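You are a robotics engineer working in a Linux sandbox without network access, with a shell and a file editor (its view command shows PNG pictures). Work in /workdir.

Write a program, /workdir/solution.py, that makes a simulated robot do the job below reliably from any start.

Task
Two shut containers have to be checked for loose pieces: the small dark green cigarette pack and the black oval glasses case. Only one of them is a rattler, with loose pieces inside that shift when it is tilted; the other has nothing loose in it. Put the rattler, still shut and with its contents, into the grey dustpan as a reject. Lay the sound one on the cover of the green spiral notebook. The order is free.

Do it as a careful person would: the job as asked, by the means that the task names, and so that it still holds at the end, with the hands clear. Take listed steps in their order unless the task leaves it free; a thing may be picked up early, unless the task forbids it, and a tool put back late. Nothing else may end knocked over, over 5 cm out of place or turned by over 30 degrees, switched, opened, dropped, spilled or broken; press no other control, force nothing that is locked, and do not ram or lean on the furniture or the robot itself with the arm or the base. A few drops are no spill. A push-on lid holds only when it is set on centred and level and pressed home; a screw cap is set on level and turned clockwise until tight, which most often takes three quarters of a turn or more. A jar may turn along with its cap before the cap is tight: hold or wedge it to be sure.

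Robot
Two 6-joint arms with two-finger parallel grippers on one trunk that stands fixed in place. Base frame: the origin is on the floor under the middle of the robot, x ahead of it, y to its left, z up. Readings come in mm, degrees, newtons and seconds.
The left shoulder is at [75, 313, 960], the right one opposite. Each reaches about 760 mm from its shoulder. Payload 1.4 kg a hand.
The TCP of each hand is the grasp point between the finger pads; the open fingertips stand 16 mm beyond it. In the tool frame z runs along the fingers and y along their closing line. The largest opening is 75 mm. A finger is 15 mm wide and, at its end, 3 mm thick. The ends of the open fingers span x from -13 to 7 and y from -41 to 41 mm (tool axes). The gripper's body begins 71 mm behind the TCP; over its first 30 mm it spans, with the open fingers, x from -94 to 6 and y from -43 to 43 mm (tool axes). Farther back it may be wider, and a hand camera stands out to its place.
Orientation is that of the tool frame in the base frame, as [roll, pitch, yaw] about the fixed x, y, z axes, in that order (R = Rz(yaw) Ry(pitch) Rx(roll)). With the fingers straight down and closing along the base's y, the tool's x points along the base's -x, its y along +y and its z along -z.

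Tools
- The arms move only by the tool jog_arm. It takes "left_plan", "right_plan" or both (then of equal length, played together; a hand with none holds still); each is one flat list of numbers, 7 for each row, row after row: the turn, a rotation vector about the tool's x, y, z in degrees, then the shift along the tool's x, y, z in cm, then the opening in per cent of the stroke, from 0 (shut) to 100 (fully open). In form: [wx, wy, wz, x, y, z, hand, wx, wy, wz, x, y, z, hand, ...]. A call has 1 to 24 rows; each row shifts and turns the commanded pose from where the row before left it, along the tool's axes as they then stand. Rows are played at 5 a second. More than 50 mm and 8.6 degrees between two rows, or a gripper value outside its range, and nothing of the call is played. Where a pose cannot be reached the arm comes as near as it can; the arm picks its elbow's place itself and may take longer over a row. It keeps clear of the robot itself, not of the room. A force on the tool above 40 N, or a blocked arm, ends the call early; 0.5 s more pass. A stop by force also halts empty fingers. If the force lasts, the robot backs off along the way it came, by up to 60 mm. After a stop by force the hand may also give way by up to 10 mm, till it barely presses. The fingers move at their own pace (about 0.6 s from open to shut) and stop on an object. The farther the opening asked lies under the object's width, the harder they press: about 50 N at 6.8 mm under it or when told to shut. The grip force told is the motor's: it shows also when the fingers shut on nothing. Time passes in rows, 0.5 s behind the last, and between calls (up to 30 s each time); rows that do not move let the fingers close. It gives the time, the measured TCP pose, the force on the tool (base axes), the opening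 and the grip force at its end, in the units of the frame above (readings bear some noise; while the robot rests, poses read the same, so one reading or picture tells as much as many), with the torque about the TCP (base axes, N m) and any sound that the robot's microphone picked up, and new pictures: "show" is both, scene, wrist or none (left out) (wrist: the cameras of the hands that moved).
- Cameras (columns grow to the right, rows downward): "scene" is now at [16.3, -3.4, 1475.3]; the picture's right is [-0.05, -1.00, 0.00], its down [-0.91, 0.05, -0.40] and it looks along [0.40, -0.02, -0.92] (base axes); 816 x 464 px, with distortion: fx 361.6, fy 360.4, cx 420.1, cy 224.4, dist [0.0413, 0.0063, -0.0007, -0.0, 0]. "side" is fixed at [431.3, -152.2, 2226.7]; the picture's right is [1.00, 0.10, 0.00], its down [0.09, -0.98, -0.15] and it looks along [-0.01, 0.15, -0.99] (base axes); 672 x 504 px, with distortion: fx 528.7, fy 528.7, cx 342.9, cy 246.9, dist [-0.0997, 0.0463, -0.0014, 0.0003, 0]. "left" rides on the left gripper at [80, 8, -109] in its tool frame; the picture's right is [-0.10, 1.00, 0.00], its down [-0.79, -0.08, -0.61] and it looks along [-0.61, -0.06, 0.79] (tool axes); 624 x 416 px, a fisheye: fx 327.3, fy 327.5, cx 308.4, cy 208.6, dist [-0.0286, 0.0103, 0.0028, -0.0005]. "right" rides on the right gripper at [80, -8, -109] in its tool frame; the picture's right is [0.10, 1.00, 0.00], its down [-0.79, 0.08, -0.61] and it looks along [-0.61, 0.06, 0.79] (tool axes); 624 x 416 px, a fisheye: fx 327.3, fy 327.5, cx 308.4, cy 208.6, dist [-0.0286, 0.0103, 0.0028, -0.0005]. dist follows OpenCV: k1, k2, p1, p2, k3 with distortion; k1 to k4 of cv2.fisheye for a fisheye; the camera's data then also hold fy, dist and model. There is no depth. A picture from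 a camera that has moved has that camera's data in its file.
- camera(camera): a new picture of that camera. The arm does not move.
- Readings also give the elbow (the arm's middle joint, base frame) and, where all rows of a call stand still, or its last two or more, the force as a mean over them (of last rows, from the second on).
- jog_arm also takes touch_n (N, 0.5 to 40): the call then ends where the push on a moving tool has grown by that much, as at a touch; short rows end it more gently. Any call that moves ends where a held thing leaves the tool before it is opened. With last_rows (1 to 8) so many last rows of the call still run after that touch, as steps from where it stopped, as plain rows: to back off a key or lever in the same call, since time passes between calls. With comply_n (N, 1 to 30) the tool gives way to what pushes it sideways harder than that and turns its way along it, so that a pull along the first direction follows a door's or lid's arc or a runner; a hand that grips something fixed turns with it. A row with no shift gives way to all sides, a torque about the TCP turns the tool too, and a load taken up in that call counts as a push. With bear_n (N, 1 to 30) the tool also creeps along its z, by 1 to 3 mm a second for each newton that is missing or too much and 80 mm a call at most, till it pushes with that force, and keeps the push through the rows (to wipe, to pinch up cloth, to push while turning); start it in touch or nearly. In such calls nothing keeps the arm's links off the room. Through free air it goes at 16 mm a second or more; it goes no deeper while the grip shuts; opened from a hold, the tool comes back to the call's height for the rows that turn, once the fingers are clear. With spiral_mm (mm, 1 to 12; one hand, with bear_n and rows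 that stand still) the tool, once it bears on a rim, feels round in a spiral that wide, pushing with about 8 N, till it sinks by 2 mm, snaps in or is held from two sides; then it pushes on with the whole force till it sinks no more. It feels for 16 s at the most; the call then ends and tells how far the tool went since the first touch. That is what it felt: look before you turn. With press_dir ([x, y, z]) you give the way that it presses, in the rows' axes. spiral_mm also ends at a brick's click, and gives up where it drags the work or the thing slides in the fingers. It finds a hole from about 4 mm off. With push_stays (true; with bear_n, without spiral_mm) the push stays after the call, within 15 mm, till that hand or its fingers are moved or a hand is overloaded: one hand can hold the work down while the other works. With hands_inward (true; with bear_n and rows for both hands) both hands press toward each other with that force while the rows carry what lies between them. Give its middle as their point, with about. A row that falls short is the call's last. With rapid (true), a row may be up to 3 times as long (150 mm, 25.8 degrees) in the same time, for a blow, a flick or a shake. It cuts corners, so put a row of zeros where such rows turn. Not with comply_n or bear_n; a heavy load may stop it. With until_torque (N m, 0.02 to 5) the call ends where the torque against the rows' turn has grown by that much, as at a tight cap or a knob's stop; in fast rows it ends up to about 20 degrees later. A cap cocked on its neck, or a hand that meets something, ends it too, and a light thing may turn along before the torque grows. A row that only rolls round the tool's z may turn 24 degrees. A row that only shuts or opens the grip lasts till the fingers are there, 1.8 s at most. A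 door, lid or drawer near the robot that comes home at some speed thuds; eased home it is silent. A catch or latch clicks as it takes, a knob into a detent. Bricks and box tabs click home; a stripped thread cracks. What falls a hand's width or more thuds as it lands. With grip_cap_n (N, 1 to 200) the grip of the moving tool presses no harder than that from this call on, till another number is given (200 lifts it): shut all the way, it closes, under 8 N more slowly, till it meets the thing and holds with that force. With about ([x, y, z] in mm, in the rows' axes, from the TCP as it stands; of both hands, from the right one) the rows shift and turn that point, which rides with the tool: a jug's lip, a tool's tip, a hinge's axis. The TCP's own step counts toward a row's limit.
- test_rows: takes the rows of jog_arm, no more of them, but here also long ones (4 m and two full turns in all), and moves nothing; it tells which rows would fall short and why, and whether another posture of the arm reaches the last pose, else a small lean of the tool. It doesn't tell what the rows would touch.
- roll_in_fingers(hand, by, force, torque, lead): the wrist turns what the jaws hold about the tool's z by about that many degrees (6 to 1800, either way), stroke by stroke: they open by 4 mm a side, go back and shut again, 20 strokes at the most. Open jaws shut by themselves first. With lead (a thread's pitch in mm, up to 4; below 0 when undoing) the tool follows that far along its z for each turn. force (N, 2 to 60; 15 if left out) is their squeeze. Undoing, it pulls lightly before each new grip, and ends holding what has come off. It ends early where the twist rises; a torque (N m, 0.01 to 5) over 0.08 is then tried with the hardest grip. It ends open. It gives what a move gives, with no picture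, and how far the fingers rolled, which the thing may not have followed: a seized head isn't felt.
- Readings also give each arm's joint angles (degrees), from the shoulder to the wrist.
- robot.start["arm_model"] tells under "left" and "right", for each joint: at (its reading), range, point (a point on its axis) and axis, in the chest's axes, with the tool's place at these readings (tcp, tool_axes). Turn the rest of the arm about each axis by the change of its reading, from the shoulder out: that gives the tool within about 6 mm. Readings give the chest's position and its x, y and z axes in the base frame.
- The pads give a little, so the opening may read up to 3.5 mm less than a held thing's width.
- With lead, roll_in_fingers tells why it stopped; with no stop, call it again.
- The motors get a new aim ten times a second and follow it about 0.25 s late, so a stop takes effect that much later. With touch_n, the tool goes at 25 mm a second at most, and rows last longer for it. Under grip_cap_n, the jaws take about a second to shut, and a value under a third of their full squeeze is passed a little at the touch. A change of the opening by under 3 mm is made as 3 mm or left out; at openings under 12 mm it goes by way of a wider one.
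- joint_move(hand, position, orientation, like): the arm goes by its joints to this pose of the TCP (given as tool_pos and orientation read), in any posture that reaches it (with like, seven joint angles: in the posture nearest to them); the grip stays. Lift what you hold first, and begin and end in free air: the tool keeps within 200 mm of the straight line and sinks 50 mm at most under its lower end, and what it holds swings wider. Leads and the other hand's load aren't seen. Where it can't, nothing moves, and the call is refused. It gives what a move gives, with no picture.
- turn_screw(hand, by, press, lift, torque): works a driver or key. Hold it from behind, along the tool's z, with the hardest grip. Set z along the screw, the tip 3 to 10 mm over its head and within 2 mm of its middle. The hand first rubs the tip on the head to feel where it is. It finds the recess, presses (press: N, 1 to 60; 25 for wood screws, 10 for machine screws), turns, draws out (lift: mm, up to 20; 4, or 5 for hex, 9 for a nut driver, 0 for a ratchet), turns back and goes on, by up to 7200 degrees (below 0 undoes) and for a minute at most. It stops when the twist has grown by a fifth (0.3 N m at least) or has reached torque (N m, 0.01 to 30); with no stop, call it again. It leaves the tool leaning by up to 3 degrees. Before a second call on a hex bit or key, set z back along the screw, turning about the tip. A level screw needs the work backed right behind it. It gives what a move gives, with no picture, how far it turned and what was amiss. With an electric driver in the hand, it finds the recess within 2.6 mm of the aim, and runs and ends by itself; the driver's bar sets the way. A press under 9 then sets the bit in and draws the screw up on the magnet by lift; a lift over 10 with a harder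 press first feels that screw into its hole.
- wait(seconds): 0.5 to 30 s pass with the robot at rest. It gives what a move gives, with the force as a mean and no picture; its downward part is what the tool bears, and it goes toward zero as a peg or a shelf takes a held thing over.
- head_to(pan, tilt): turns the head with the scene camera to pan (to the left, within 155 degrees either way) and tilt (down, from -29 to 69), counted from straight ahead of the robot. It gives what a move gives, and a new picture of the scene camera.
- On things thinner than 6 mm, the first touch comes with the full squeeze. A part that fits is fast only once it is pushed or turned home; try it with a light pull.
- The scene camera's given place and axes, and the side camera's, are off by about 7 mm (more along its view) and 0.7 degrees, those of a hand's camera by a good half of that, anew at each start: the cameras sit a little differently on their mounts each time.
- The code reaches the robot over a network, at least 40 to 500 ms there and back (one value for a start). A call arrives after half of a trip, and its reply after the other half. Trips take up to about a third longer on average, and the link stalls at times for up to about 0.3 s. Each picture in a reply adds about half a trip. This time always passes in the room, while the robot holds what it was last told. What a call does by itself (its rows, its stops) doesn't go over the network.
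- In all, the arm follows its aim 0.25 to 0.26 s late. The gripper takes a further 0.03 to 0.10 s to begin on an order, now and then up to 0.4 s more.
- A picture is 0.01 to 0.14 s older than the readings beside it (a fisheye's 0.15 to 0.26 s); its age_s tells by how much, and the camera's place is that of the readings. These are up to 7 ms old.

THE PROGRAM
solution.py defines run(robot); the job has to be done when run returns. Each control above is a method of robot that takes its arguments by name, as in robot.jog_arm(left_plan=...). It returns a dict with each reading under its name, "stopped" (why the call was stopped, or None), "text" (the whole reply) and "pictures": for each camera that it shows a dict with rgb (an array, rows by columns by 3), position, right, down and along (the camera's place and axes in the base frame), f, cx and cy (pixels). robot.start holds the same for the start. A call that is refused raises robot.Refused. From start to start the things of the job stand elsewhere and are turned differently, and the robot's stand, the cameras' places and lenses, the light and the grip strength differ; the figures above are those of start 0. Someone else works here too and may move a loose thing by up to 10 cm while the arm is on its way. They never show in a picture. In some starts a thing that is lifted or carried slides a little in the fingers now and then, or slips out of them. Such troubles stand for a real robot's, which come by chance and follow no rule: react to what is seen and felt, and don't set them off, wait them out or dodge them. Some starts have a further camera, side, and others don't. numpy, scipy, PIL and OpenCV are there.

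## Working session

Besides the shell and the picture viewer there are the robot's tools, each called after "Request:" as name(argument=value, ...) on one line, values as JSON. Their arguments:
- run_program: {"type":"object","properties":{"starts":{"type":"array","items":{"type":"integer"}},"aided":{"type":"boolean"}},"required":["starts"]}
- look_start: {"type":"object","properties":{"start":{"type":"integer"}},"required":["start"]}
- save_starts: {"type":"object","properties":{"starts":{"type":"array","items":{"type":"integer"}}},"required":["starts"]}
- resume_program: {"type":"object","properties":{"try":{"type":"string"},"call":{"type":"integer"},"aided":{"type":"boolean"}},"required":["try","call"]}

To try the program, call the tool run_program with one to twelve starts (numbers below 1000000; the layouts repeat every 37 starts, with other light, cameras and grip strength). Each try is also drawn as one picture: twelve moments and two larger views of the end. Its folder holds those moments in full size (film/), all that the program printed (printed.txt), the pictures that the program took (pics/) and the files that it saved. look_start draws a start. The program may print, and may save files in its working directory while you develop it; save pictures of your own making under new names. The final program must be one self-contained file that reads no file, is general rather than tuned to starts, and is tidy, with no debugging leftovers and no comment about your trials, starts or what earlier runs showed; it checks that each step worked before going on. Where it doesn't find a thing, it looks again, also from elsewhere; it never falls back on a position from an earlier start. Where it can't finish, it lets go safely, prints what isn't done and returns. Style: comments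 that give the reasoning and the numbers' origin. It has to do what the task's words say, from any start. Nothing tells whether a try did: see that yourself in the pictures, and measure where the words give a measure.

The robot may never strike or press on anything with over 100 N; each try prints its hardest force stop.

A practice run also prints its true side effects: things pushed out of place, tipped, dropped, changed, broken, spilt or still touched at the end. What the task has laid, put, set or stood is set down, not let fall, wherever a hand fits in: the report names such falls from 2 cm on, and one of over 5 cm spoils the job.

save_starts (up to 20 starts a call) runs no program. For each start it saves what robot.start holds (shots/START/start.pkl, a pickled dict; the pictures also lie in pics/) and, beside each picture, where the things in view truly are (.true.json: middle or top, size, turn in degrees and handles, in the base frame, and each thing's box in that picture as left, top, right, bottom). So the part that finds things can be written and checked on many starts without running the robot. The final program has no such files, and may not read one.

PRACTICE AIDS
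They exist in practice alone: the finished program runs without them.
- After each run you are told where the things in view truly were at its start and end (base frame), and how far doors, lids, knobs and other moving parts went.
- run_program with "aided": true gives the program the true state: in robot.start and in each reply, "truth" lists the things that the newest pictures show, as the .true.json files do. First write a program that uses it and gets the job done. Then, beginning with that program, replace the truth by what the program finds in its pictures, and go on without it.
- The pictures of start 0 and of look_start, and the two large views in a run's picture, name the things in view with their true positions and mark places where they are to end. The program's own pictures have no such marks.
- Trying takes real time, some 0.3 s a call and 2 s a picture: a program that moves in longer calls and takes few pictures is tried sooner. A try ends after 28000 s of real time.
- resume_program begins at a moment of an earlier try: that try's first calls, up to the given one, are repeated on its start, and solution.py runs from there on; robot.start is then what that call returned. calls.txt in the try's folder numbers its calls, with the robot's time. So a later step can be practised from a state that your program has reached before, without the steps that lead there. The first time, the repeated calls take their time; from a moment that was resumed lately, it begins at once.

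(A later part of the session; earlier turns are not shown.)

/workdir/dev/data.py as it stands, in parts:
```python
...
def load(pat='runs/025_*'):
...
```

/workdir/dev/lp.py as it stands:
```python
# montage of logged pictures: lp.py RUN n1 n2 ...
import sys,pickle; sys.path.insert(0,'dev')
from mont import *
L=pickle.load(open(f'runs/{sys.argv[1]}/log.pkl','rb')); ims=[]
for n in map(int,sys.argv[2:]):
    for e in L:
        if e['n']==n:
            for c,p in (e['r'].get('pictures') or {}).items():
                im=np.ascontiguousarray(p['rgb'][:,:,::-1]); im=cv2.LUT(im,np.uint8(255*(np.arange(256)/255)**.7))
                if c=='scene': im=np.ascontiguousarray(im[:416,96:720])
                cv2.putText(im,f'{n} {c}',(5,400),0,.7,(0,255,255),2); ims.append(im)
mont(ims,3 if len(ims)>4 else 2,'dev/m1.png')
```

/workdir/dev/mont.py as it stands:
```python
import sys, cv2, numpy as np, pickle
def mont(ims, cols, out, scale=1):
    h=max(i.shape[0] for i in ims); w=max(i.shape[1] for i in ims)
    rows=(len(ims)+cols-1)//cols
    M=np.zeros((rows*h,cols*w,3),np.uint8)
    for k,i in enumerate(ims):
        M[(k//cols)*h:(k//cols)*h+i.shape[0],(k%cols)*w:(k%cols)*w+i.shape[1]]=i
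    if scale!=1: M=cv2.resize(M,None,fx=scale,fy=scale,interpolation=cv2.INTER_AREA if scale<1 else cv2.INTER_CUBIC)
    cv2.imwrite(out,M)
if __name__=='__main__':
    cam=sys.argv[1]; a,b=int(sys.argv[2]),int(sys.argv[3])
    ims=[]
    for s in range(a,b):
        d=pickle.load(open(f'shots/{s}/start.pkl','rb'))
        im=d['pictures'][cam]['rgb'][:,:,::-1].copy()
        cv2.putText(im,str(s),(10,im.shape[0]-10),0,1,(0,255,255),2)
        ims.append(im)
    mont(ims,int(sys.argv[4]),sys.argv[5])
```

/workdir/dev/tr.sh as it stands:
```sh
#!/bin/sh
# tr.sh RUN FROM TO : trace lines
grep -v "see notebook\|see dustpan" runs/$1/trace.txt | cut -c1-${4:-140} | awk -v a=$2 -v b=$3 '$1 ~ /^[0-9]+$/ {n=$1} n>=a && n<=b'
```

Request:
run_program(starts=[5,16,25,0,21,18], aided=true)

```text
start 5: the program ran to its end; ended at 126 s after 55 calls; force stops 0; side effects: glasses case was dropped, not set down; glasses case was let fall 6 cm into its place; picture: runs/033_start5/film.png
truly, at the start (base frame, mm): cigarette pack middle [613.0, 287.0, 753.0], turned -107.0 degrees; dustpan middle [423.0, -318.0, 775.0], turned 90.0 degrees; glasses case middle [321.0, 196.0, 763.0], turned -15.0 degrees; notebook middle [530.0, 70.0, 749.0], turned 90.0 degrees; cover of the yellow paperback book middle [648.0, -112.0, 775.0], turned to -0.0 degrees (shut 0.0, open 180.0); front half of the yellow paperback book middle [648.0, -112.0, 772.0], turned to -0.0 degrees (shut 0.0, open 180.0); yellow paperback book middle [648.0, -112.0, 765.0], turned -94.0 degrees; cover of the blue paperback book middle [650.0, -115.0, 760.0], turned to -0.0 degrees (shut 0.0, open 180.0); front half of the blue paperback book middle [650.0, -115.0, 756.0], turned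 to -0.0 degrees (shut 0.0, open 180.0)
truly, at the end (base frame, mm): cigarette pack middle [613.0, 287.0, 753.0], turned -107.0 degrees; dustpan middle [423.0, -318.0, 775.0], turned 90.0 degrees; glasses case middle [458.0, 120.0, 787.0], turned 111.0 degrees; notebook middle [530.0, 70.0, 749.0], turned 90.0 degrees; cigarette pack lid middle [653.0, 274.0, 756.0], turned to -0.0 degrees (shut 0.0, open 150.0); cover of the yellow paperback book middle [648.0, -112.0, 775.0], turned to -0.0 degrees (shut 0.0, open 180.0); front half of the yellow paperback book middle [648.0, -112.0, 772.0], turned to -0.0 degrees (shut 0.0, open 180.0); yellow paperback book middle [648.0, -112.0, 765.0], turned -94.0 degrees; cover of the blue paperback book middle [650.0, -115.0, 760.0], turned to -0.0 degrees (shut 0.0, open 180.0); front half of the blue paperback book middle [650.0, -115.0, 756.0], turned to -0.0 degrees (shut 0.0, open 180.0); blue paperback book middle [650.0, -115.0, 747.0], turned -86.0 degrees
truly, parts that move: cover of the yellow paperback book turns from 0 (shut) to 180 (open) degrees: -0 at the start, -0 to -0 on the way, -0 at the end; front half of the yellow paperback book turns from 0 (shut) to 180 (open) degrees: -0 at the start, -0 to -0 on the way, -0 at the end; cover of the blue paperback book turns from 0 (shut) to 180 (open) degrees: -0 at the start, -0 to -0 on the way, -0 at the end; front half of the blue paperback book turns from 0 (shut) to 180 (open) degrees: -0 at the start, -0 to -0 on the way, -0 at the end; cigarette pack lid turns from 0 (shut) to 150 (open) degrees: -0 at the start, -0 to -0 on the way, -0 at the end
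Looking again: the glasses case has been moved.
Looking again: left arm: the glasses case is no longer in the fingers.
Looking again: the left hand does not see the glasses case where it was.
Looking again: the left hand does not see the glasses case where it was.
Looking again: the left hand does not see the glasses case where it was.
Looking again: the left hand does not see the glasses case where it was.
Looking again: the left hand does not see the glasses case where it was.
Looking again: the glasses case has been moved.
Not done: the glasses case is not checked and sorted.
Not done: the cigarette pack is not checked and sorted.

start 16: the program ran to its end; ended at 157 s after 79 calls; force stops 0; side effects: none; picture: runs/033_start16/film.png
truly, at the start (base frame, mm): cigarette pack middle [582.0, 526.0, 753.0], turned 97.0 degrees; dustpan middle [760.0, -209.0, 775.0], turned -48.0 degrees; glasses case middle [284.0, 161.0, 763.0], turned 123.0 degrees; notebook middle [573.0, 37.0, 749.0], turned 54.0 degrees; cigarette pack lid middle [541.0, 521.0, 756.0], turned to -0.0 degrees (shut 0.0, open 150.0)
truly, at the end (base frame, mm): cigarette pack middle [365.0, 143.0, 753.0], turned 91.0 degrees; dustpan middle [760.0, -209.0, 775.0], turned -48.0 degrees; glasses case middle [564.0, 32.0, 776.0], turned 145.0 degrees; notebook middle [573.0, 37.0, 749.0], turned 54.0 degrees; cover of the black paperback book middle [379.0, 788.0, 771.0], turned to -0.0 degrees (shut 0.0, open 180.0); front half of the black paperback book middle [380.0, 788.0, 765.0], turned to -0.0 degrees (shut 0.0, open 180.0); black paperback book middle [380.0, 788.0, 755.0], turned -46.0 degrees
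truly, parts that move: cigarette pack lid turns from 0 (shut) to 150 (open) degrees: -0 at the start, -0 to 0.1 on the way, -0 at the end; cover of the black paperback book turns from 0 (shut) to 180 (open) degrees: -0 at the start, -0 to -0 on the way, -0 at the end; front half of the black paperback book turns from 0 (shut) to 180 (open) degrees: -0 at the start, -0 to -0 on the way, -0 at the end; cover of the yellow paperback book turns from 0 (shut) to 180 (open) degrees: -0 at the start, -0 to -0 on the way, -0 at the end; front half of the yellow paperback book turns from 0 (shut) to 180 (open) degrees: -0 at the start, -0 to -0 on the way, -0 at the end; cover of the blue paperback book turns from 0 (shut) to 180 (open) degrees: -0 at the start, -0 to -0 on the way, -0 at the end; front half of the blue paperback book turns from 0 (shut) to 180 (open) degrees: -0 at the start, -0 to -0 on the way, -0 at the end; cover of the pale pink paperback book turns from 0 (shut) to 180 (open) degrees: -0 at the start, -0 to -0 on the way, -0 at the end
Tilted the glasses case: nothing was heard or felt.
Tilted the cigarette pack: nothing was heard or felt.
Looking again: the right hand does not see the cigarette pack where it was.
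Looking again: the right hand does not see the cigarette pack where it was.
Looking again: the right hand does not see the cigarette pack where it was.
Looking again: the right hand does not see the cigarette pack where it was.
Looking again: the right hand does not see the cigarette pack where it was.
Looking again: the right hand does not see the cigarette pack where it was.
Looking again: the right hand does not see the cigarette pack where it was.
Looking again: the right hand does not see the cigarette pack where it was.
Not done: the cigarette pack is not set down at its goal.

start 25: the program ran to its end; ended at 219 s after 104 calls; force stops 0; side effects: none; picture: runs/033_start25/film.png
truly, at the start (base frame, mm): cigarette pack middle [800.0, 327.0, 753.0], turned -63.0 degrees; dustpan middle [423.0, -368.0, 775.0], turned 90.0 degrees; glasses case middle [377.0, 281.0, 763.0], turned -147.0 degrees; notebook middle [467.0, 63.0, 749.0], turned 87.0 degrees
truly, at the end (base frame, mm): cigarette pack middle [433.0, -351.0, 757.0], turned 72.0 degrees; dustpan middle [422.0, -380.0, 775.0], turned 90.0 degrees; glasses case middle [461.0, 65.0, 776.0], turned 175.0 degrees; notebook middle [467.0, 63.0, 749.0], turned 87.0 degrees; cigarette pack lid middle [393.0, -338.0, 760.0], turned to 0.0 degrees (shut 0.0, open 150.0)
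truly, parts that move: cigarette pack lid turns from 0 (shut) to 150 (open) degrees: -0 at the start, -0 to 1.1 on the way, 0 at the end; cover of the white paperback book turns from 0 (shut) to 180 (open) degrees: -0 at the start, -0 to -0 on the way, -0 at the end; front half of the white paperback book turns from 0 (shut) to 180 (open) degrees: -0 at the start, -0 to -0 on the way, -0 at the end; cover of the pale pink paperback book turns from 0 (shut) to 180 (open) degrees: -0 at the start, -0 to -0 on the way, -0 at the end; front half of the pale pink paperback book turns from 0 (shut) to 180 (open) degrees: -0 at the start, -0 to -0 on the way, -0 at the end; cover of the black paperback book turns from 0 (shut) to 180 (open) degrees: -0 at the start, -0 to -0 on the way, -0 at the end; front half of the black paperback book turns from 0 (shut) to 180 (open) degrees: -0 at the start, -0 to -0 on the way, -0 at the end; cover of the yellow paperback book turns from 0 (shut) to 180 (open) degrees: -0 at the start, -0 to -0 on the way, -0 at the end
Tilted the glasses case: nothing was heard or felt.
Tilted the cigarette pack: nothing was heard or felt.
Done: the glasses case lies on the notebook and the cigarette pack lies in the dustpan.

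start 0: the program ran to its end; ended at 99 s after 55 calls; force stops 1, the hardest at 47 N; side effects: none; picture: runs/033_start0/film.png
truly, at the start (base frame, mm): cigarette pack middle [619.0, 269.0, 753.0], turned -146.0 degrees; dustpan middle [423.0, -243.0, 775.0], turned 80.0 degrees; glasses case middle [372.0, 119.0, 763.0], turned -6.0 degrees; notebook middle [658.0, 85.0, 749.0], turned -7.0 degrees
truly, at the end (base frame, mm): cigarette pack middle [619.0, 269.0, 753.0], turned -146.0 degrees; dustpan middle [423.0, -243.0, 775.0], turned 80.0 degrees; glasses case middle [354.0, 97.0, 763.0], turned 12.0 degrees; notebook middle [658.0, 85.0, 749.0], turned -7.0 degrees; cigarette pack lid middle [642.0, 234.0, 756.0], turned to -0.0 degrees (shut 0.0, open 150.0)
truly, parts that move: cigarette pack lid turns from 0 (shut) to 150 (open) degrees: -0 at the start, -0 to -0 on the way, -0 at the end; cover of the yellow paperback book turns from 0 (shut) to 180 (open) degrees: -0 at the start, -0 to -0 on the way, -0 at the end; front half of the yellow paperback book turns from 0 (shut) to 180 (open) degrees: -0 at the start, -0 to -0 on the way, -0 at the end; cover of the blue paperback book turns from 0 (shut) to 180 (open) degrees: -0 at the start, -0 to -0 on the way, -0 at the end; front half of the blue paperback book turns from 0 (shut) to 180 (open) degrees: -0 at the start, -0 to -0 on the way, -0 at the end
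Looking again: the fingers did not get down beside the glasses case.
Looking again: the fingers did not get down beside the glasses case.
Looking again: a move of the left arm was refused: row 1 steps farther than a row can; nothing moved.
Looking again: the left hand does not see the glasses case where it was.
Looking again: the left hand does not see the glasses case where it was.
Looking again: the fingers did not get down beside the glasses case.
Looking again: the left hand does not see the glasses case where it was.
Looking again: left arm: stopped in row 4 (left hand): the force on the tool passed its limit at 47 N (the readings are from after the stop); the commanded pose is now the measured one.
Not done: the glasses case is not checked and sorted.
Not done: the cigarette pack is not checked and sorted.

start 21: the program ran to its end; ended at 229 s after 97 calls; force stops 0; side effects: none; picture: runs/033_start21/film.png
truly, at the start (base frame, mm): cigarette pack middle [790.0, 406.0, 753.0], turned -144.0 degrees; dustpan middle [473.0, -318.0, 775.0], turned 90.0 degrees; glasses case middle [359.0, 366.0, 763.0], turned 85.0 degrees; notebook middle [591.0, 79.0, 749.0], turned 109.0 degrees
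truly, at the end (base frame, mm): cigarette pack middle [814.0, 373.0, 753.0], turned -134.0 degrees; dustpan middle [473.0, -318.0, 775.0], turned 90.0 degrees; glasses case middle [359.0, 366.0, 763.0], turned 85.0 degrees; notebook middle [591.0, 79.0, 749.0], turned 109.0 degrees; cigarette pack lid middle [844.0, 344.0, 756.0], turned to -0.0 degrees (shut 0.0, open 150.0); cover of the white paperback book middle [1040.0, 508.0, 754.0], turned to -0.0 degrees (shut 0.0, open 180.0); front half of the white paperback book middle [1040.0, 508.0, 751.0], turned to -0.0 degrees (shut 0.0, open 180.0); white paperback book middle [1040.0, 508.0, 746.0], turned -23.0 degrees; cover of the pale pink paperback book middle [923.0, 639.0, 751.0], turned to -0.0 degrees (shut 0.0, open 180.0); front half of the pale pink paperback book middle [923.0, 639.0, 749.0], turned to -0.0 degrees (shut 0.0, open 180.0); pale pink paperback book middle [924.0, 639.0, 745.0], turned -41.0 degrees; cover of the black paperback book middle [876.0, 739.0, 771.0], turned to -0.0 degrees (shut 0.0, open 180.0); front half of the black paperback book middle [876.0, 739.0, 765.0], turned to -0.0 degrees (shut 0.0, open 180.0); black paperback book middle [876.0, 739.0, 755.0], turned -91.0 degrees
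truly, parts that move: cigarette pack lid turns from 0 (shut) to 150 (open) degrees: -0 at the start, -0 to -0 on the way, -0 at the end; cover of the pale pink paperback book turns from 0 (shut) to 180 (open) degrees: -0 at the start, -0 to -0 on the way, -0 at the end; front half of the pale pink paperback book turns from 0 (shut) to 180 (open) degrees: -0 at the start, -0 to -0 on the way, -0 at the end; cover of the white paperback book turns from 0 (shut) to 180 (open) degrees: -0 at the start, -0 to -0 on the way, -0 at the end; front half of the white paperback book turns from 0 (shut) to 180 (open) degrees: -0 at the start, -0 to -0 on the way, -0 at the end; cover of the black paperback book turns from 0 (shut) to 180 (open) degrees: -0 at the start, -0 to -0 on the way, -0 at the end; front half of the black paperback book turns from 0 (shut) to 180 (open) degrees: -0 at the start, -0 to -0 on the way, -0 at the end; cover of the yellow paperback book turns from 0 (shut) to 180 (open) degrees: -0 at the start, -0 to -0 on the way, -0 at the end
Looking again: the fingertips reach no side of the pack.
Looking again: the fingertips reach no side of the pack.
Looking again: the fingertips reach no side of the pack.
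Looking again: the fingertips reach no side of the pack.
Looking again: the fingertips reach no side of the pack.
Looking again: the fingertips reach no side of the pack.
Looking again: the fingertips reach no side of the pack.
Looking again: the fingertips reach no side of the pack.
Not done: the glasses case is not checked and sorted.
Not done: the cigarette pack is not checked and sorted.

start 18: the program ran to its end; ended at 215 s after 110 calls; force stops 0; side effects: none; picture: runs/033_start18/film.png
truly, at the start (base frame, mm): cigarette pack middle [663.0, 254.0, 753.0], turned -35.0 degrees; dustpan middle [406.0, -389.0, 775.0], turned 93.0 degrees; glasses case middle [387.0, 344.0, 763.0], turned 33.0 degrees; notebook middle [647.0, 66.0, 749.0], turned 95.0 degrees
truly, at the end (base frame, mm): cigarette pack middle [406.0, -343.0, 757.0], turned -104.0 degrees; dustpan middle [406.0, -389.0, 775.0], turned 93.0 degrees; glasses case middle [652.0, 85.0, 776.0], turned -1.0 degrees; notebook middle [647.0, 66.0, 749.0], turned 95.0 degrees; cigarette pack lid middle [447.0, -353.0, 760.0], turned to 0.0 degrees (shut 0.0, open 150.0)
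truly, parts that move: cigarette pack lid turns from 0 (shut) to 150 (open) degrees: -0 at the start, -0 to 1.1 on the way, 0 at the end; cover of the yellow paperback book turns from 0 (shut) to 180 (open) degrees: -0 at the start, -0 to -0 on the way, -0 at the end; front half of the yellow paperback book turns from 0 (shut) to 180 (open) degrees: -0 at the start, -0 to -0 on the way, -0 at the end; cover of the blue paperback book turns from 0 (shut) to 180 (open) degrees: -0 at the start, -0 to -0 on the way, -0 at the end; front half of the blue paperback book turns from 0 (shut) to 180 (open) degrees: -0 at the start, -0 to -0 on the way, -0 at the end; cover of the white paperback book turns from 0 (shut) to 180 (open) degrees: -0 at the start, -0 to -0 on the way, -0 at the end; front half of the white paperback book turns from 0 (shut) to 180 (open) degrees: -0 at the start, -0 to -0 on the way, -0 at the end; cover of the pale pink paperback book turns from 0 (shut) to 180 (open) degrees: -0 at the start, -0 to -0 on the way, -0 at the end
Tilted the glasses case: nothing was heard or felt.
Tilted the cigarette pack: nothing was heard or felt.
Done: the glasses case lies on the notebook and the cigarette pack lies in the dustpan.
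```

```bash
cd /workdir; dev/tr.sh 033_start5 1 40 | grep -v "see pack"
```

```text
1 l t2.1 n7 at[148 566 1005] err[1 -2 1] e88 F[-2 -4 -3] w75.0 g0   
2 r t4.8 n11 at[146 -571 1000] err[-1 -4 -4] e88 F[3 -6 3] w75.0 g0   
   see case [332 194 743] 165 q1.00 s1.00 [0.0 0.0] TRUE [321 196 763] -15.0 t1
   plan left lean 10 shift 34 case [535 71 756] 180
== pick_up case [332 194 743] 165
4 l t10.0 n8 at[268 210 867] err[2 -1 -1] e134 F[4 1 -0] w75.0 g0 T[321 196 763] t1  
   see case [319 201 736] 168 q0.96 s1.00 [-0.1 -2.7] TRUE [321 196 763] -15.0 t1
   strap 0.86
5 l t11.5 n4 at[278 205 819] err[2 -1 2] e136 F[-0 0 3] w75.0 g0 T[364 228 763] t1  
   see case [364 237 733] 167 q0.90 s0.78 [0.4 -1.6] TRUE [364 228 763] -16.0 t1
   strap 0.79
!! pick_up the glasses case has been moved
== recover
6 l t12.9 n3 at[272 206 862] err[-3 1 -4] e131 F[0 1 -2] w75.0 g0 T[364 228 763] t1  
== survey
7 l t15.1 n8 at[146 565 1004] err[-1 -2 1] e89 F[-1 -2 -2] w75.0 g0 T[364 228 763] t1  
   see case [374 225 743] 164 q0.97 s1.00 [0.0 0.0] TRUE [364 228 763] -16.0 t1
   plan left lean 10 shift 34 case [523 79 749] 180
== pick_up case [362 233 736] 164
9 l t20.1 n8 at[297 251 857] err[1 -0 -4] e132 F[3 -1 1] w75.0 g0 T[364 228 763] t1  
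   see case [363 231 735] 167 q0.96 s1.00 [0.3 -2.2] TRUE [364 228 763] -16.0 t1
   strap 0.73
10 l t21.6 n4 at[317 238 818] err[-3 2 -0] e129 F[-2 1 0] w75.0 g0 T[364 228 763] t1  
   see case [363 229 737] 167 q0.95 s1.00 [0.1 -2.3] TRUE [364 228 763] -16.0 t1
   strap 1.00
11 l t23.0 n3 at[330 229 786] err[3 -1 1] e129 F[0 0 2] w75.0 g0 T[364 228 763] t1  
   see case [362 229 737] 166 q0.82 s0.98 [-0.1 -2.4] TRUE [364 228 763] -16.0 t1
   strap 1.44
12 l t24.5 n4 at[326 232 759] err[1 -1 3] e130 F[-3 1 5] w75.0 g0 T[364 227 763] t0  
13 l t26.3 n3 at[326 232 759] err[1 -1 3] e130 F[-3 1 2] w67.1 g22 T[364 225 763] t1  
14 l t27.6 n4 at[320 234 845] err[-5 1 -6] e123 F[-1 -0 -4] w67.0 g22 T[358 227 846] t2  
15 l t30.2 n7 at[474 122 849] err[-2 -0 -0] e70 F[-3 2 -0] w66.6 g22 T[495 147 851] t9  
   held [42.0 -0.1 23.7] False TRUE dz 18 t9
16 l t34.5 n18 at[471 123 851] err[-4 1 1] e71 F[-5 3 -1] w66.0 g22 T[493 148 853] t11  
   held [42.5 -0.0 22.4] False TRUE dz 17 t11
17 l t38.7 n18 at[473 122 850] err[-3 -0 0] e70 F[-6 4 -1] w66.0 g22 T[495 147 852] t11  
   held [42.9 -0.1 22.9] False TRUE dz 17 t11
18 l t42.0 n18 at[453 121 900] err[0 0 0] e65 F[8 0 1] w41.3 g0 T[458 120 787] t83  stopped in row 11 (left hand): the held thing left the t
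== recover
== survey
19 l t44.8 n11 at[149 571 1004] err[2 3 -0] e87 F[1 3 2] w75.0 g0 T[458 120 787] t83  
   see case [486 125 743] 111 q0.65 s1.00 [0.0 0.0] TRUE [458 120 787] 111.0 t83
   see case [486 130 743] 111 q0.65 s1.00 [0.0 0.0] TRUE [458 120 787] 111.0 t83
   see case [477 119 743] 114 q0.61 s1.00 [0.0 0.0] TRUE [458 120 787] 111.0 t83
   plan left lean 28 shift 34 case [525 78 748] 179
== pick_up case [467 128 748] 111
23 l t53.7 n12 at[432 221 863] err[1 1 6] e108 F[-4 -0 1] w75.0 g0 T[458 120 787] t83  
   see case [462 113 748] 112 q0.39 s1.00 [-0.1 0.0] TRUE [458 120 787] 111.0 t83
!! pick_up the left hand does not see the glasses case where it was
== recover
== survey
24 l t56.9 n12 at[149 568 999] err[2 0 -5] e88 F[-1 -0 -1] w75.0 g0 T[458 120 787] t83  
   see case [480 122 743] 111 q0.69 s1.00 [0.0 0.0] TRUE [458 120 787] 111.0 t83
   see case [486 129 743] 111 q0.64 s1.00 [0.0 0.0] TRUE [458 120 787] 111.0 t83
   see case [484 118 743] 112 q0.61 s1.00 [0.0 0.0] TRUE [458 120 787] 111.0 t83
   plan left lean 10 shift 42 case [525 78 748] 179
== pick_up case [461 126 748] 111
28 l t66.1 n12 at[433 195 878] err[-1 -2 5] e91 F[-3 0 -0] w75.0 g0 T[458 120 787] t83  
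   see case [462 129 749] 114 q0.53 s1.00 [0.3 0.0] TRUE [458 120 787] 111.0 t83
   strap 0.02
29 l t67.6 n4 at[439 177 828] err[2 -0 5] e95 F[1 -0 2] w75.0 g0 T[458 120 787] t83  
   see case [464 124 745] 113 q0.46 s1.00 [-0.3 -0.4] TRUE [458 120 787] 111.0 t83
!! pick_up the left hand does not see the glasses case where it was
== recover
30 l t68.8 n2 at[435 179 856] err[-2 1 -7] e91 F[0 2 -3] w75.0 g0 T[458 120 787] t83  
== survey
31 l t71.6 n11 at[146 568 999] err[-1 -0 -5] e88 F[-1 0 -2] w75.0 g0 T[458 120 787] t83  
   see case [481 123 743] 112 q0.69 s1.00 [0.0 0.0] TRUE [458 120 787] 111.0 t83
   see case [486 129 743] 112 q0.65 s1.00 [0.0 0.0] TRUE [458 120 787] 111.0 t83
   see case [477 119 743] 113 q0.69 s1.00 [0.0 0.0] TRUE [458 120 787] 111.0 t83
   plan left lean 20 shift 42 case [526 81 749] 179
== pick_up case [463 129 749] 112
35 l t81.0 n12 at[428 219 872] err[-0 3 4] e103 F[-2 0 1] w75.0 g0 T[458 120 787] t83  
   see case [463 119 747] 113 q0.50 s1.00 [0.3 0.4] TRUE [458 120 787] 111.0 t83
   strap 0.03
36 l t82.7 n5 at[435 173 824] err[1 1 5] e104 F[-0 0 1] w75.0 g0 T[458 120 787] t83  
   see case [463 121 742] 111 q0.47 s1.00 [-0.4 -0.4] TRUE [458 120 787] 111.0 t83
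!! pick_up the left hand does not see the glasses case where it was
== recover
37 l t84.1 n3 at[433 173 856] err[-2 1 -7] e100 F[-1 0 -2] w75.0 g0 T[458 120 787] t83  
== survey
38 l t87.0 n12 at[147 567 999] err[-0 -0 -5] e89 F[0 0 -2] w75.0 g0 T[458 120 787] t83  
   see case [480 122 743] 112 q0.64 s1.00 [0.0 0.0] TRUE [458 120 787] 111.0 t83
   see case [486 129 743] 111 q0.64 s1.00 [0.0 0.0] TRUE [458 120 787] 111.0 t83
   see case [477 119 743] 113 q0.66 s1.00 [0.0 0.0] TRUE [458 120 787] 111.0 t83
   plan left lean 0 shift 42 case [527 84 747] 179
== pick_up case [460 114 747] 113
```

```bash
cd /workdir; dev/tr.sh 033_start0 1 60 | grep -v "see pack"
```

```text
1 l t2.1 n7 at[146 567 1005] err[-0 -1 1] e88 F[-1 -3 -1] w75.0 g0   
2 r t4.8 n10 at[145 -566 1008] err[-2 1 4] e88 F[2 -0 0] w75.0 g0   
   see case [374 134 743] 174 q0.99 s1.00 [0.0 0.0] TRUE [372 119 763] -6.0 t1
   plan left lean 35 shift 34 case [663 102 756] 173
== pick_up case [374 134 743] 174
4 l t11.2 n10 at[263 145 846] err[-3 -0 2] e150 F[2 -2 -1] w75.0 g0 T[372 119 763] t1  
   see case [370 98 748] 172 q0.86 s1.00 [1.4 1.2] TRUE [372 119 763] -6.0 t1
   strap 0.32
5 l t12.7 n5 at[285 122 827] err[-18 19 12] e148 F[-0 2 1] w75.0 g0 T[372 119 763] t1  
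   see case [369 99 749] 171 q0.87 s1.00 [1.3 0.8] TRUE [372 119 763] -6.0 t1
   strap 0.72
6 l t13.9 n4 at[285 122 827] err[-51 40 47] e148 F[-1 2 1] w75.0 g0 T[372 119 763] t1  
   see case [368 100 751] 171 q0.83 s1.00 [1.2 0.5] TRUE [372 119 763] -6.0 t1
   strap 0.74
7 l t15.0 n3 at[285 122 827] err[-83 60 80] e148 F[-2 4 1] w75.0 g0 T[372 119 763] t1  
8 l t15.9 n3 at[285 122 827] err[-116 80 113] e148 F[-2 3 1] w75.0 g0 T[372 119 763] t1  
9 l t16.8 n3 at[285 122 827] err[-148 100 147] e148 F[-2 4 1] w75.0 g0 T[372 119 763] t1  
10 l t17.6 n10 at[285 122 827] err[-197 123 203] e148 F[-2 2 1] w75.0 g0 T[372 119 763] t1  
11 l t18.5 n4 at[285 122 827] err[-245 146 259] e148 F[-0 2 1] w75.0 g0 T[372 119 763] t1  
!! pick_up the fingers did not get down beside the glasses case
== recover
12 l t19.8 n3 at[287 118 864] err[-244 142 254] e142 F[2 -3 -2] w75.0 g0 T[372 119 763] t1  
== survey
13 l t22.3 n18 at[173 578 1119] err[26 11 115] e68 F[-1 -7 -7] w75.0 g0 T[372 119 763] t1  
   see case [374 134 743] 174 q0.98 s1.00 [0.0 0.0] TRUE [372 119 763] -6.0 t1
   plan left lean 35 shift 34 case [664 102 761] 173
== pick_up case [370 98 748] 174
15 l t27.4 n10 at[246 310 970] err[-15 201 121] e136 F[1 0 3] w75.0 g0 T[372 119 763] t1  
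   see case [365 95 746] 171 q0.85 s1.00 [-1.0 1.9] TRUE [372 119 763] -6.0 t1
   strap 0.21
16 l t28.5 n15 at[248 309 969] err[-62 410 276] e136 F[2 0 2] w75.0 g0 T[372 119 763] t1  
   see case [372 99 746] 172 q0.84 s1.00 [0.0 2.1] TRUE [372 119 763] -6.0 t1
   strap 0.20
17 l t29.6 n13 at[248 309 969] err[-103 560 456] e136 F[1 1 2] w75.0 g0 T[372 119 763] t1  
   see case [370 101 746] 172 q0.85 s1.00 [0.3 1.8] TRUE [372 119 763] -6.0 t1
   strap 0.21
18 l t30.8 n24 at[248 309 969] err[103 186 636] e136 F[1 0 2] w75.0 g0 T[372 119 763] t1  
19 l t31.6 n10 at[248 309 969] err[113 193 816] e136 F[1 0 2] w75.0 g0 T[372 119 763] t1  
20 l t32.5 n10 at[247 309 969] err[118 195 997] e136 F[2 1 2] w75.0 g0 T[372 119 763] t1  
22 l t34.2 n26 at[247 309 970] err[114 193 1200] e136 F[2 -1 2] w75.0 g0 T[372 119 763] t1  
23 l t35.1 n11 at[247 309 970] err[112 191 1403] e136 F[2 -0 0] w75.0 g0 T[372 119 763] t1  
!! pick_up the fingers did not get down beside the glasses case
== recover
== survey
23 l t35.1 n100 at[247 309 970] err[0 0 0] e136 F[2 -0 0] w75.0 g0 T[372 119 763] t1  
!! survey a move of the left arm was refused: row 1 steps farther than a row can; nothing moved
== recover
== survey
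25 l t37.7 n8 at[149 570 1006] err[2 3 2] e87 F[-2 -7 -4] w75.0 g0 T[372 119 763] t1  
   see case [374 134 743] 174 q0.98 s1.00 [0.0 0.0] TRUE [372 119 763] -6.0 t1
   plan left lean 40 shift 34 case [654 64 759] 128
== pick_up case [365 95 746] 174
27 l t44.0 n10 at[247 106 839] err[-2 -1 -1] e149 F[2 -4 0] w75.0 g0 T[372 119 763] t1  
   see case [409 65 747] 92 q0.29 s0.88 [0.7 0.1] TRUE [372 119 763] -6.0 t1
!! pick_up the left hand does not see the glasses case where it was
== recover
28 l t45.2 n2 at[246 109 866] err[-4 2 -4] e146 F[1 0 -3] w75.0 g0 T[372 119 763] t1  
== survey
29 l t47.9 n10 at[150 564 1001] err[3 -4 -3] e90 F[-1 -3 -3] w75.0 g0 T[372 119 763] t1  
   see case [374 134 743] 174 q0.99 s1.00 [0.0 0.0] TRUE [372 119 763] -6.0 t1
   plan left lean 40 shift 34 case [654 64 759] 128
== pick_up case [365 95 746] 174
31 l t53.9 n10 at[244 107 837] err[-5 -1 -3] e150 F[3 -4 -0] w75.0 g0 T[372 119 763] t1  
   see case [255 77 746] 79 q0.28 s1.00 [0.1 0.4] TRUE [372 119 763] -6.0 t1
!! pick_up the left hand does not see the glasses case where it was
== recover
32 l t55.2 n2 at[246 108 866] err[-4 1 -5] e146 F[-0 -0 -3] w75.0 g0 T[372 119 763] t1  
== survey
33 l t57.9 n10 at[147 566 1007] err[0 -2 3] e88 F[-1 -4 -3] w75.0 g0 T[372 119 763] t1  
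   see case [374 134 743] 174 q0.99 s1.00 [0.0 0.0] TRUE [372 119 763] -6.0 t1
   plan left lean 35 shift 42 case [654 64 759] 173
== pick_up case [365 95 746] 174
35 l t64.0 n10 at[242 107 848] err[-7 -0 1] e145 F[2 -3 0] w75.0 g0 T[372 119 763] t1  
   see case [371 95 747] 172 q0.86 s1.00 [0.5 -0.0] TRUE [372 119 763] -6.0 t1
   strap 0.51
36 l t65.4 n5 at[277 106 824] err[-25 5 9] e146 F[-3 3 1] w75.0 g0 T[372 119 763] t1  
   see case [372 98 748] 172 q0.86 s1.00 [0.9 0.7] TRUE [372 119 763] -6.0 t1
   strap 0.71
37 l t66.5 n4 at[277 106 824] err[-61 9 43] e146 F[-2 3 0] w75.0 g0 T[372 119 763] t1  
   see case [370 100 749] 172 q0.85 s1.00 [0.9 0.5] TRUE [372 119 763] -6.0 t1
   strap 0.74
38 l t67.7 n3 at[277 106 824] err[-97 11 76] e146 F[-3 3 -0] w75.0 g0 T[372 119 763] t1  
39 l t68.5 n3 at[277 106 824] err[-131 14 109] e146 F[-3 3 -0] w75.0 g0 T[372 119 763] t1  
40 l t69.4 n3 at[277 106 824] err[-166 16 142] e146 F[-3 2 0] w75.0 g0 T[372 119 763] t1  
41 l t70.3 n10 at[277 106 825] err[-217 21 198] e146 F[-2 1 1] w75.0 g0 T[372 119 763] t1  
42 l t71.2 n4 at[277 106 825] err[-268 26 254] e146 F[-3 2 1] w75.0 g0 T[372 119 763] t1  
!! pick_up the fingers did not get down beside the glasses case
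== recover
43 l t72.4 n3 at[280 100 864] err[-265 21 250] e139 F[-2 3 -3] w75.0 g0 T[372 119 763] t1  
== survey
44 l t74.7 n15 at[182 483 1118] err[35 -85 115] e84 F[2 -0 -1] w75.0 g0 T[372 119 763] t1  
   see case [374 134 743] 174 q0.98 s1.00 [0.0 0.0] TRUE [372 119 763] -6.0 t1
   plan left lean 45 shift 42 case [660 63 760] 128
== pick_up case [371 95 747] 174
46 l t80.4 n11 at[173 144 888] err[-68 36 54] e140 F[2 0 2] w75.0 g0 T[372 119 763] t1  
   see case [367 93 742] 173 q0.68 s1.00 [-0.1 -2.5] TRUE [372 119 763] -6.0 t1
   strap 0.26
47 l t82.2 n9 at[223 133 845] err[-130 71 93] e150 F[-1 -0 1] w75.0 g0 T[372 119 763] t1  
   see case [453 180 744] 133 q0.19 s0.96 [0.1 1.1] TRUE [372 119 763] -6.0 t1
!! pick_up the left hand does not see the glasses case where it was
== recover
== survey
48 l t84.3 n13 at[359 273 1149] err[212 -295 146] e74 F[-3 3 -5] w75.0 g0 T[372 119 763] t1  
   see case [374 134 743] 174 q0.99 s1.00 [0.0 0.0] TRUE [372 119 763] -6.0 t1
   plan left lean 40 shift 34 case [656 61 755] 128
== pick_up case [367 93 742] 174
50 l t90.0 n11 at[377 119 818] err[126 15 -18] e137 F[3 0 24] w72.9 g0 T[369 115 762] t12  
   see case [356 98 740] 167 q0.81 s0.60 [-0.3 1.5] TRUE [369 115 762] -11.0 t12
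   strap 0.00
51 l t91.9 n12 at[365 134 810] err[208 42 -13] e139 F[5 1 15] w73.6 g0 T[355 115 762] t1  
   see case [341 97 740] 170 q0.71 s0.66 [-0.0 -0.5] TRUE [355 115 762] -7.0 t1
   strap 0.01
52 l t93.0 n9 at[365 135 810] err[285 76 16] e139 F[4 -0 16] w73.6 g0 T[355 115 762] t1  
   see case [342 97 739] 170 q0.76 s0.67 [0.2 -0.4] TRUE [355 115 762] -7.0 t1
   strap 0.02
53 l t95.5 n8 at[328 242 764] err[322 218 0] e142 F[-2 -0 0] w75.0 g0 T[354 97 763] t0  
54 l t97.3 n8 at[319 243 765] err[0 0 0] e134 F[1 -2 5] w74.5 g0 T[354 97 763] t0  stopped in row 4 (left hand): the force on the tool passe
!! pick_up left arm: stopped in row 4 (left hand): the force on the tool passed its limit at 47 N (the readings are from after the stop); th
== recover
55 l t99.1 n6 at[319 244 860] err[0 1 -8] e126 F[1 2 -3] w75.0 g0 T[354 97 763] t0  
```

```bash
cd /workdir; python - <<'E'
import pickle
L=pickle.load(open('runs/033_start0/log.pkl','rb'))
for e in L:
    if e['n'] in (5,6,13,15,46):
        r=e['r']; print(e['n'],[k for k in r if not k.startswith(('left','right'))]); print(r['text'][:900].split('time_s')[0]); print(r['left_joint angles'], r['left_elbow'])
print(L[5]['r']['text'][:2500])
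E
python dev/lp.py 033_start0 0 3 5 16
```

```text
5 ['stopped', 'text', 'time_s', 'chest position', 'chest axes', 'head pan, tilt', 'truth', 'pictures']

[45.9, -1.1, 0.0, 148.0, 3.6, 111.2, 33.5] [70.0, 288.9, 1224.1]
6 ['stopped', 'text', 'time_s', 'chest position', 'chest axes', 'head pan, tilt', 'truth', 'pictures']

[45.9, -1.1, 0.0, 147.9, 3.6, 111.2, 33.5] [70.0, 288.9, 1224.1]
13 ['stopped', 'text', 'time_s', 'chest position', 'chest axes', 'head pan, tilt', 'truth', 'pictures']

[-67.8, 3.7, 0.0, 67.8, 87.5, 83.3, -27.6] [74.0, 334.1, 1223.0]
15 ['stopped', 'text', 'time_s', 'chest position', 'chest axes', 'head pan, tilt', 'truth', 'pictures']

[20.2, -36.4, 0.0, 136.0, 54.9, 118.2, 7.4] [-68.0, 346.9, 1173.1]
46 ['stopped', 'text', 'time_s', 'chest position', 'chest axes', 'head pan, tilt', 'truth', 'pictures']

[83.3, -7.7, 0.0, 140.0, 51.7, 136.3, 58.0] [58.0, 315.1, 1222.0]
time_s: 12.7
left_tool_pos: [285.1, 122.1, 826.6]
left_orientation: [-179.3, 35.8, 173.5]
left_contact_force: [-0.3, 1.9, 1.0]
left_moment: [0.0, 0.02, 0.0]
left_width: 75.0
left_grasp_force: 0.0
left_joint angles: [45.9, -1.1, 0.0, 148.0, 3.6, 111.2, 33.5]
left_elbow: [70.0, 288.9, 1224.1]
left hand out of reach, approached as far as the arm can: row 3 (row 3: the arm would meet the robot's body; short by 10.0 mm and 0.0 degrees)
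right_tool_pos: [144.7, -566.6, 1008.1]
right_orientation: [-179.9, 2.2, 107.9]
right_contact_force: [-0.7, 1.0, -0.1]
right_moment: [-0.05, 0.04, -0.03]
right_width: 75.0
right_grasp_force: 0.1
right_joint angles: [-72.3, 9.5, 0.0, 87.5, 80.7, 90.1, -0.2]
right_elbow: [79.1, -361.0, 1220.0]
left joints allow a turn about the tool's z of: [110.0, -80.0]
chest position: [-0.0, -0.1, 960.2]
chest axes: [[1.0, 0.0, 0.0], [0.0, 1.0, 0.0], [0.0, 0.0, 1.0]]
head pan, tilt: [5.0, 55.0]
```

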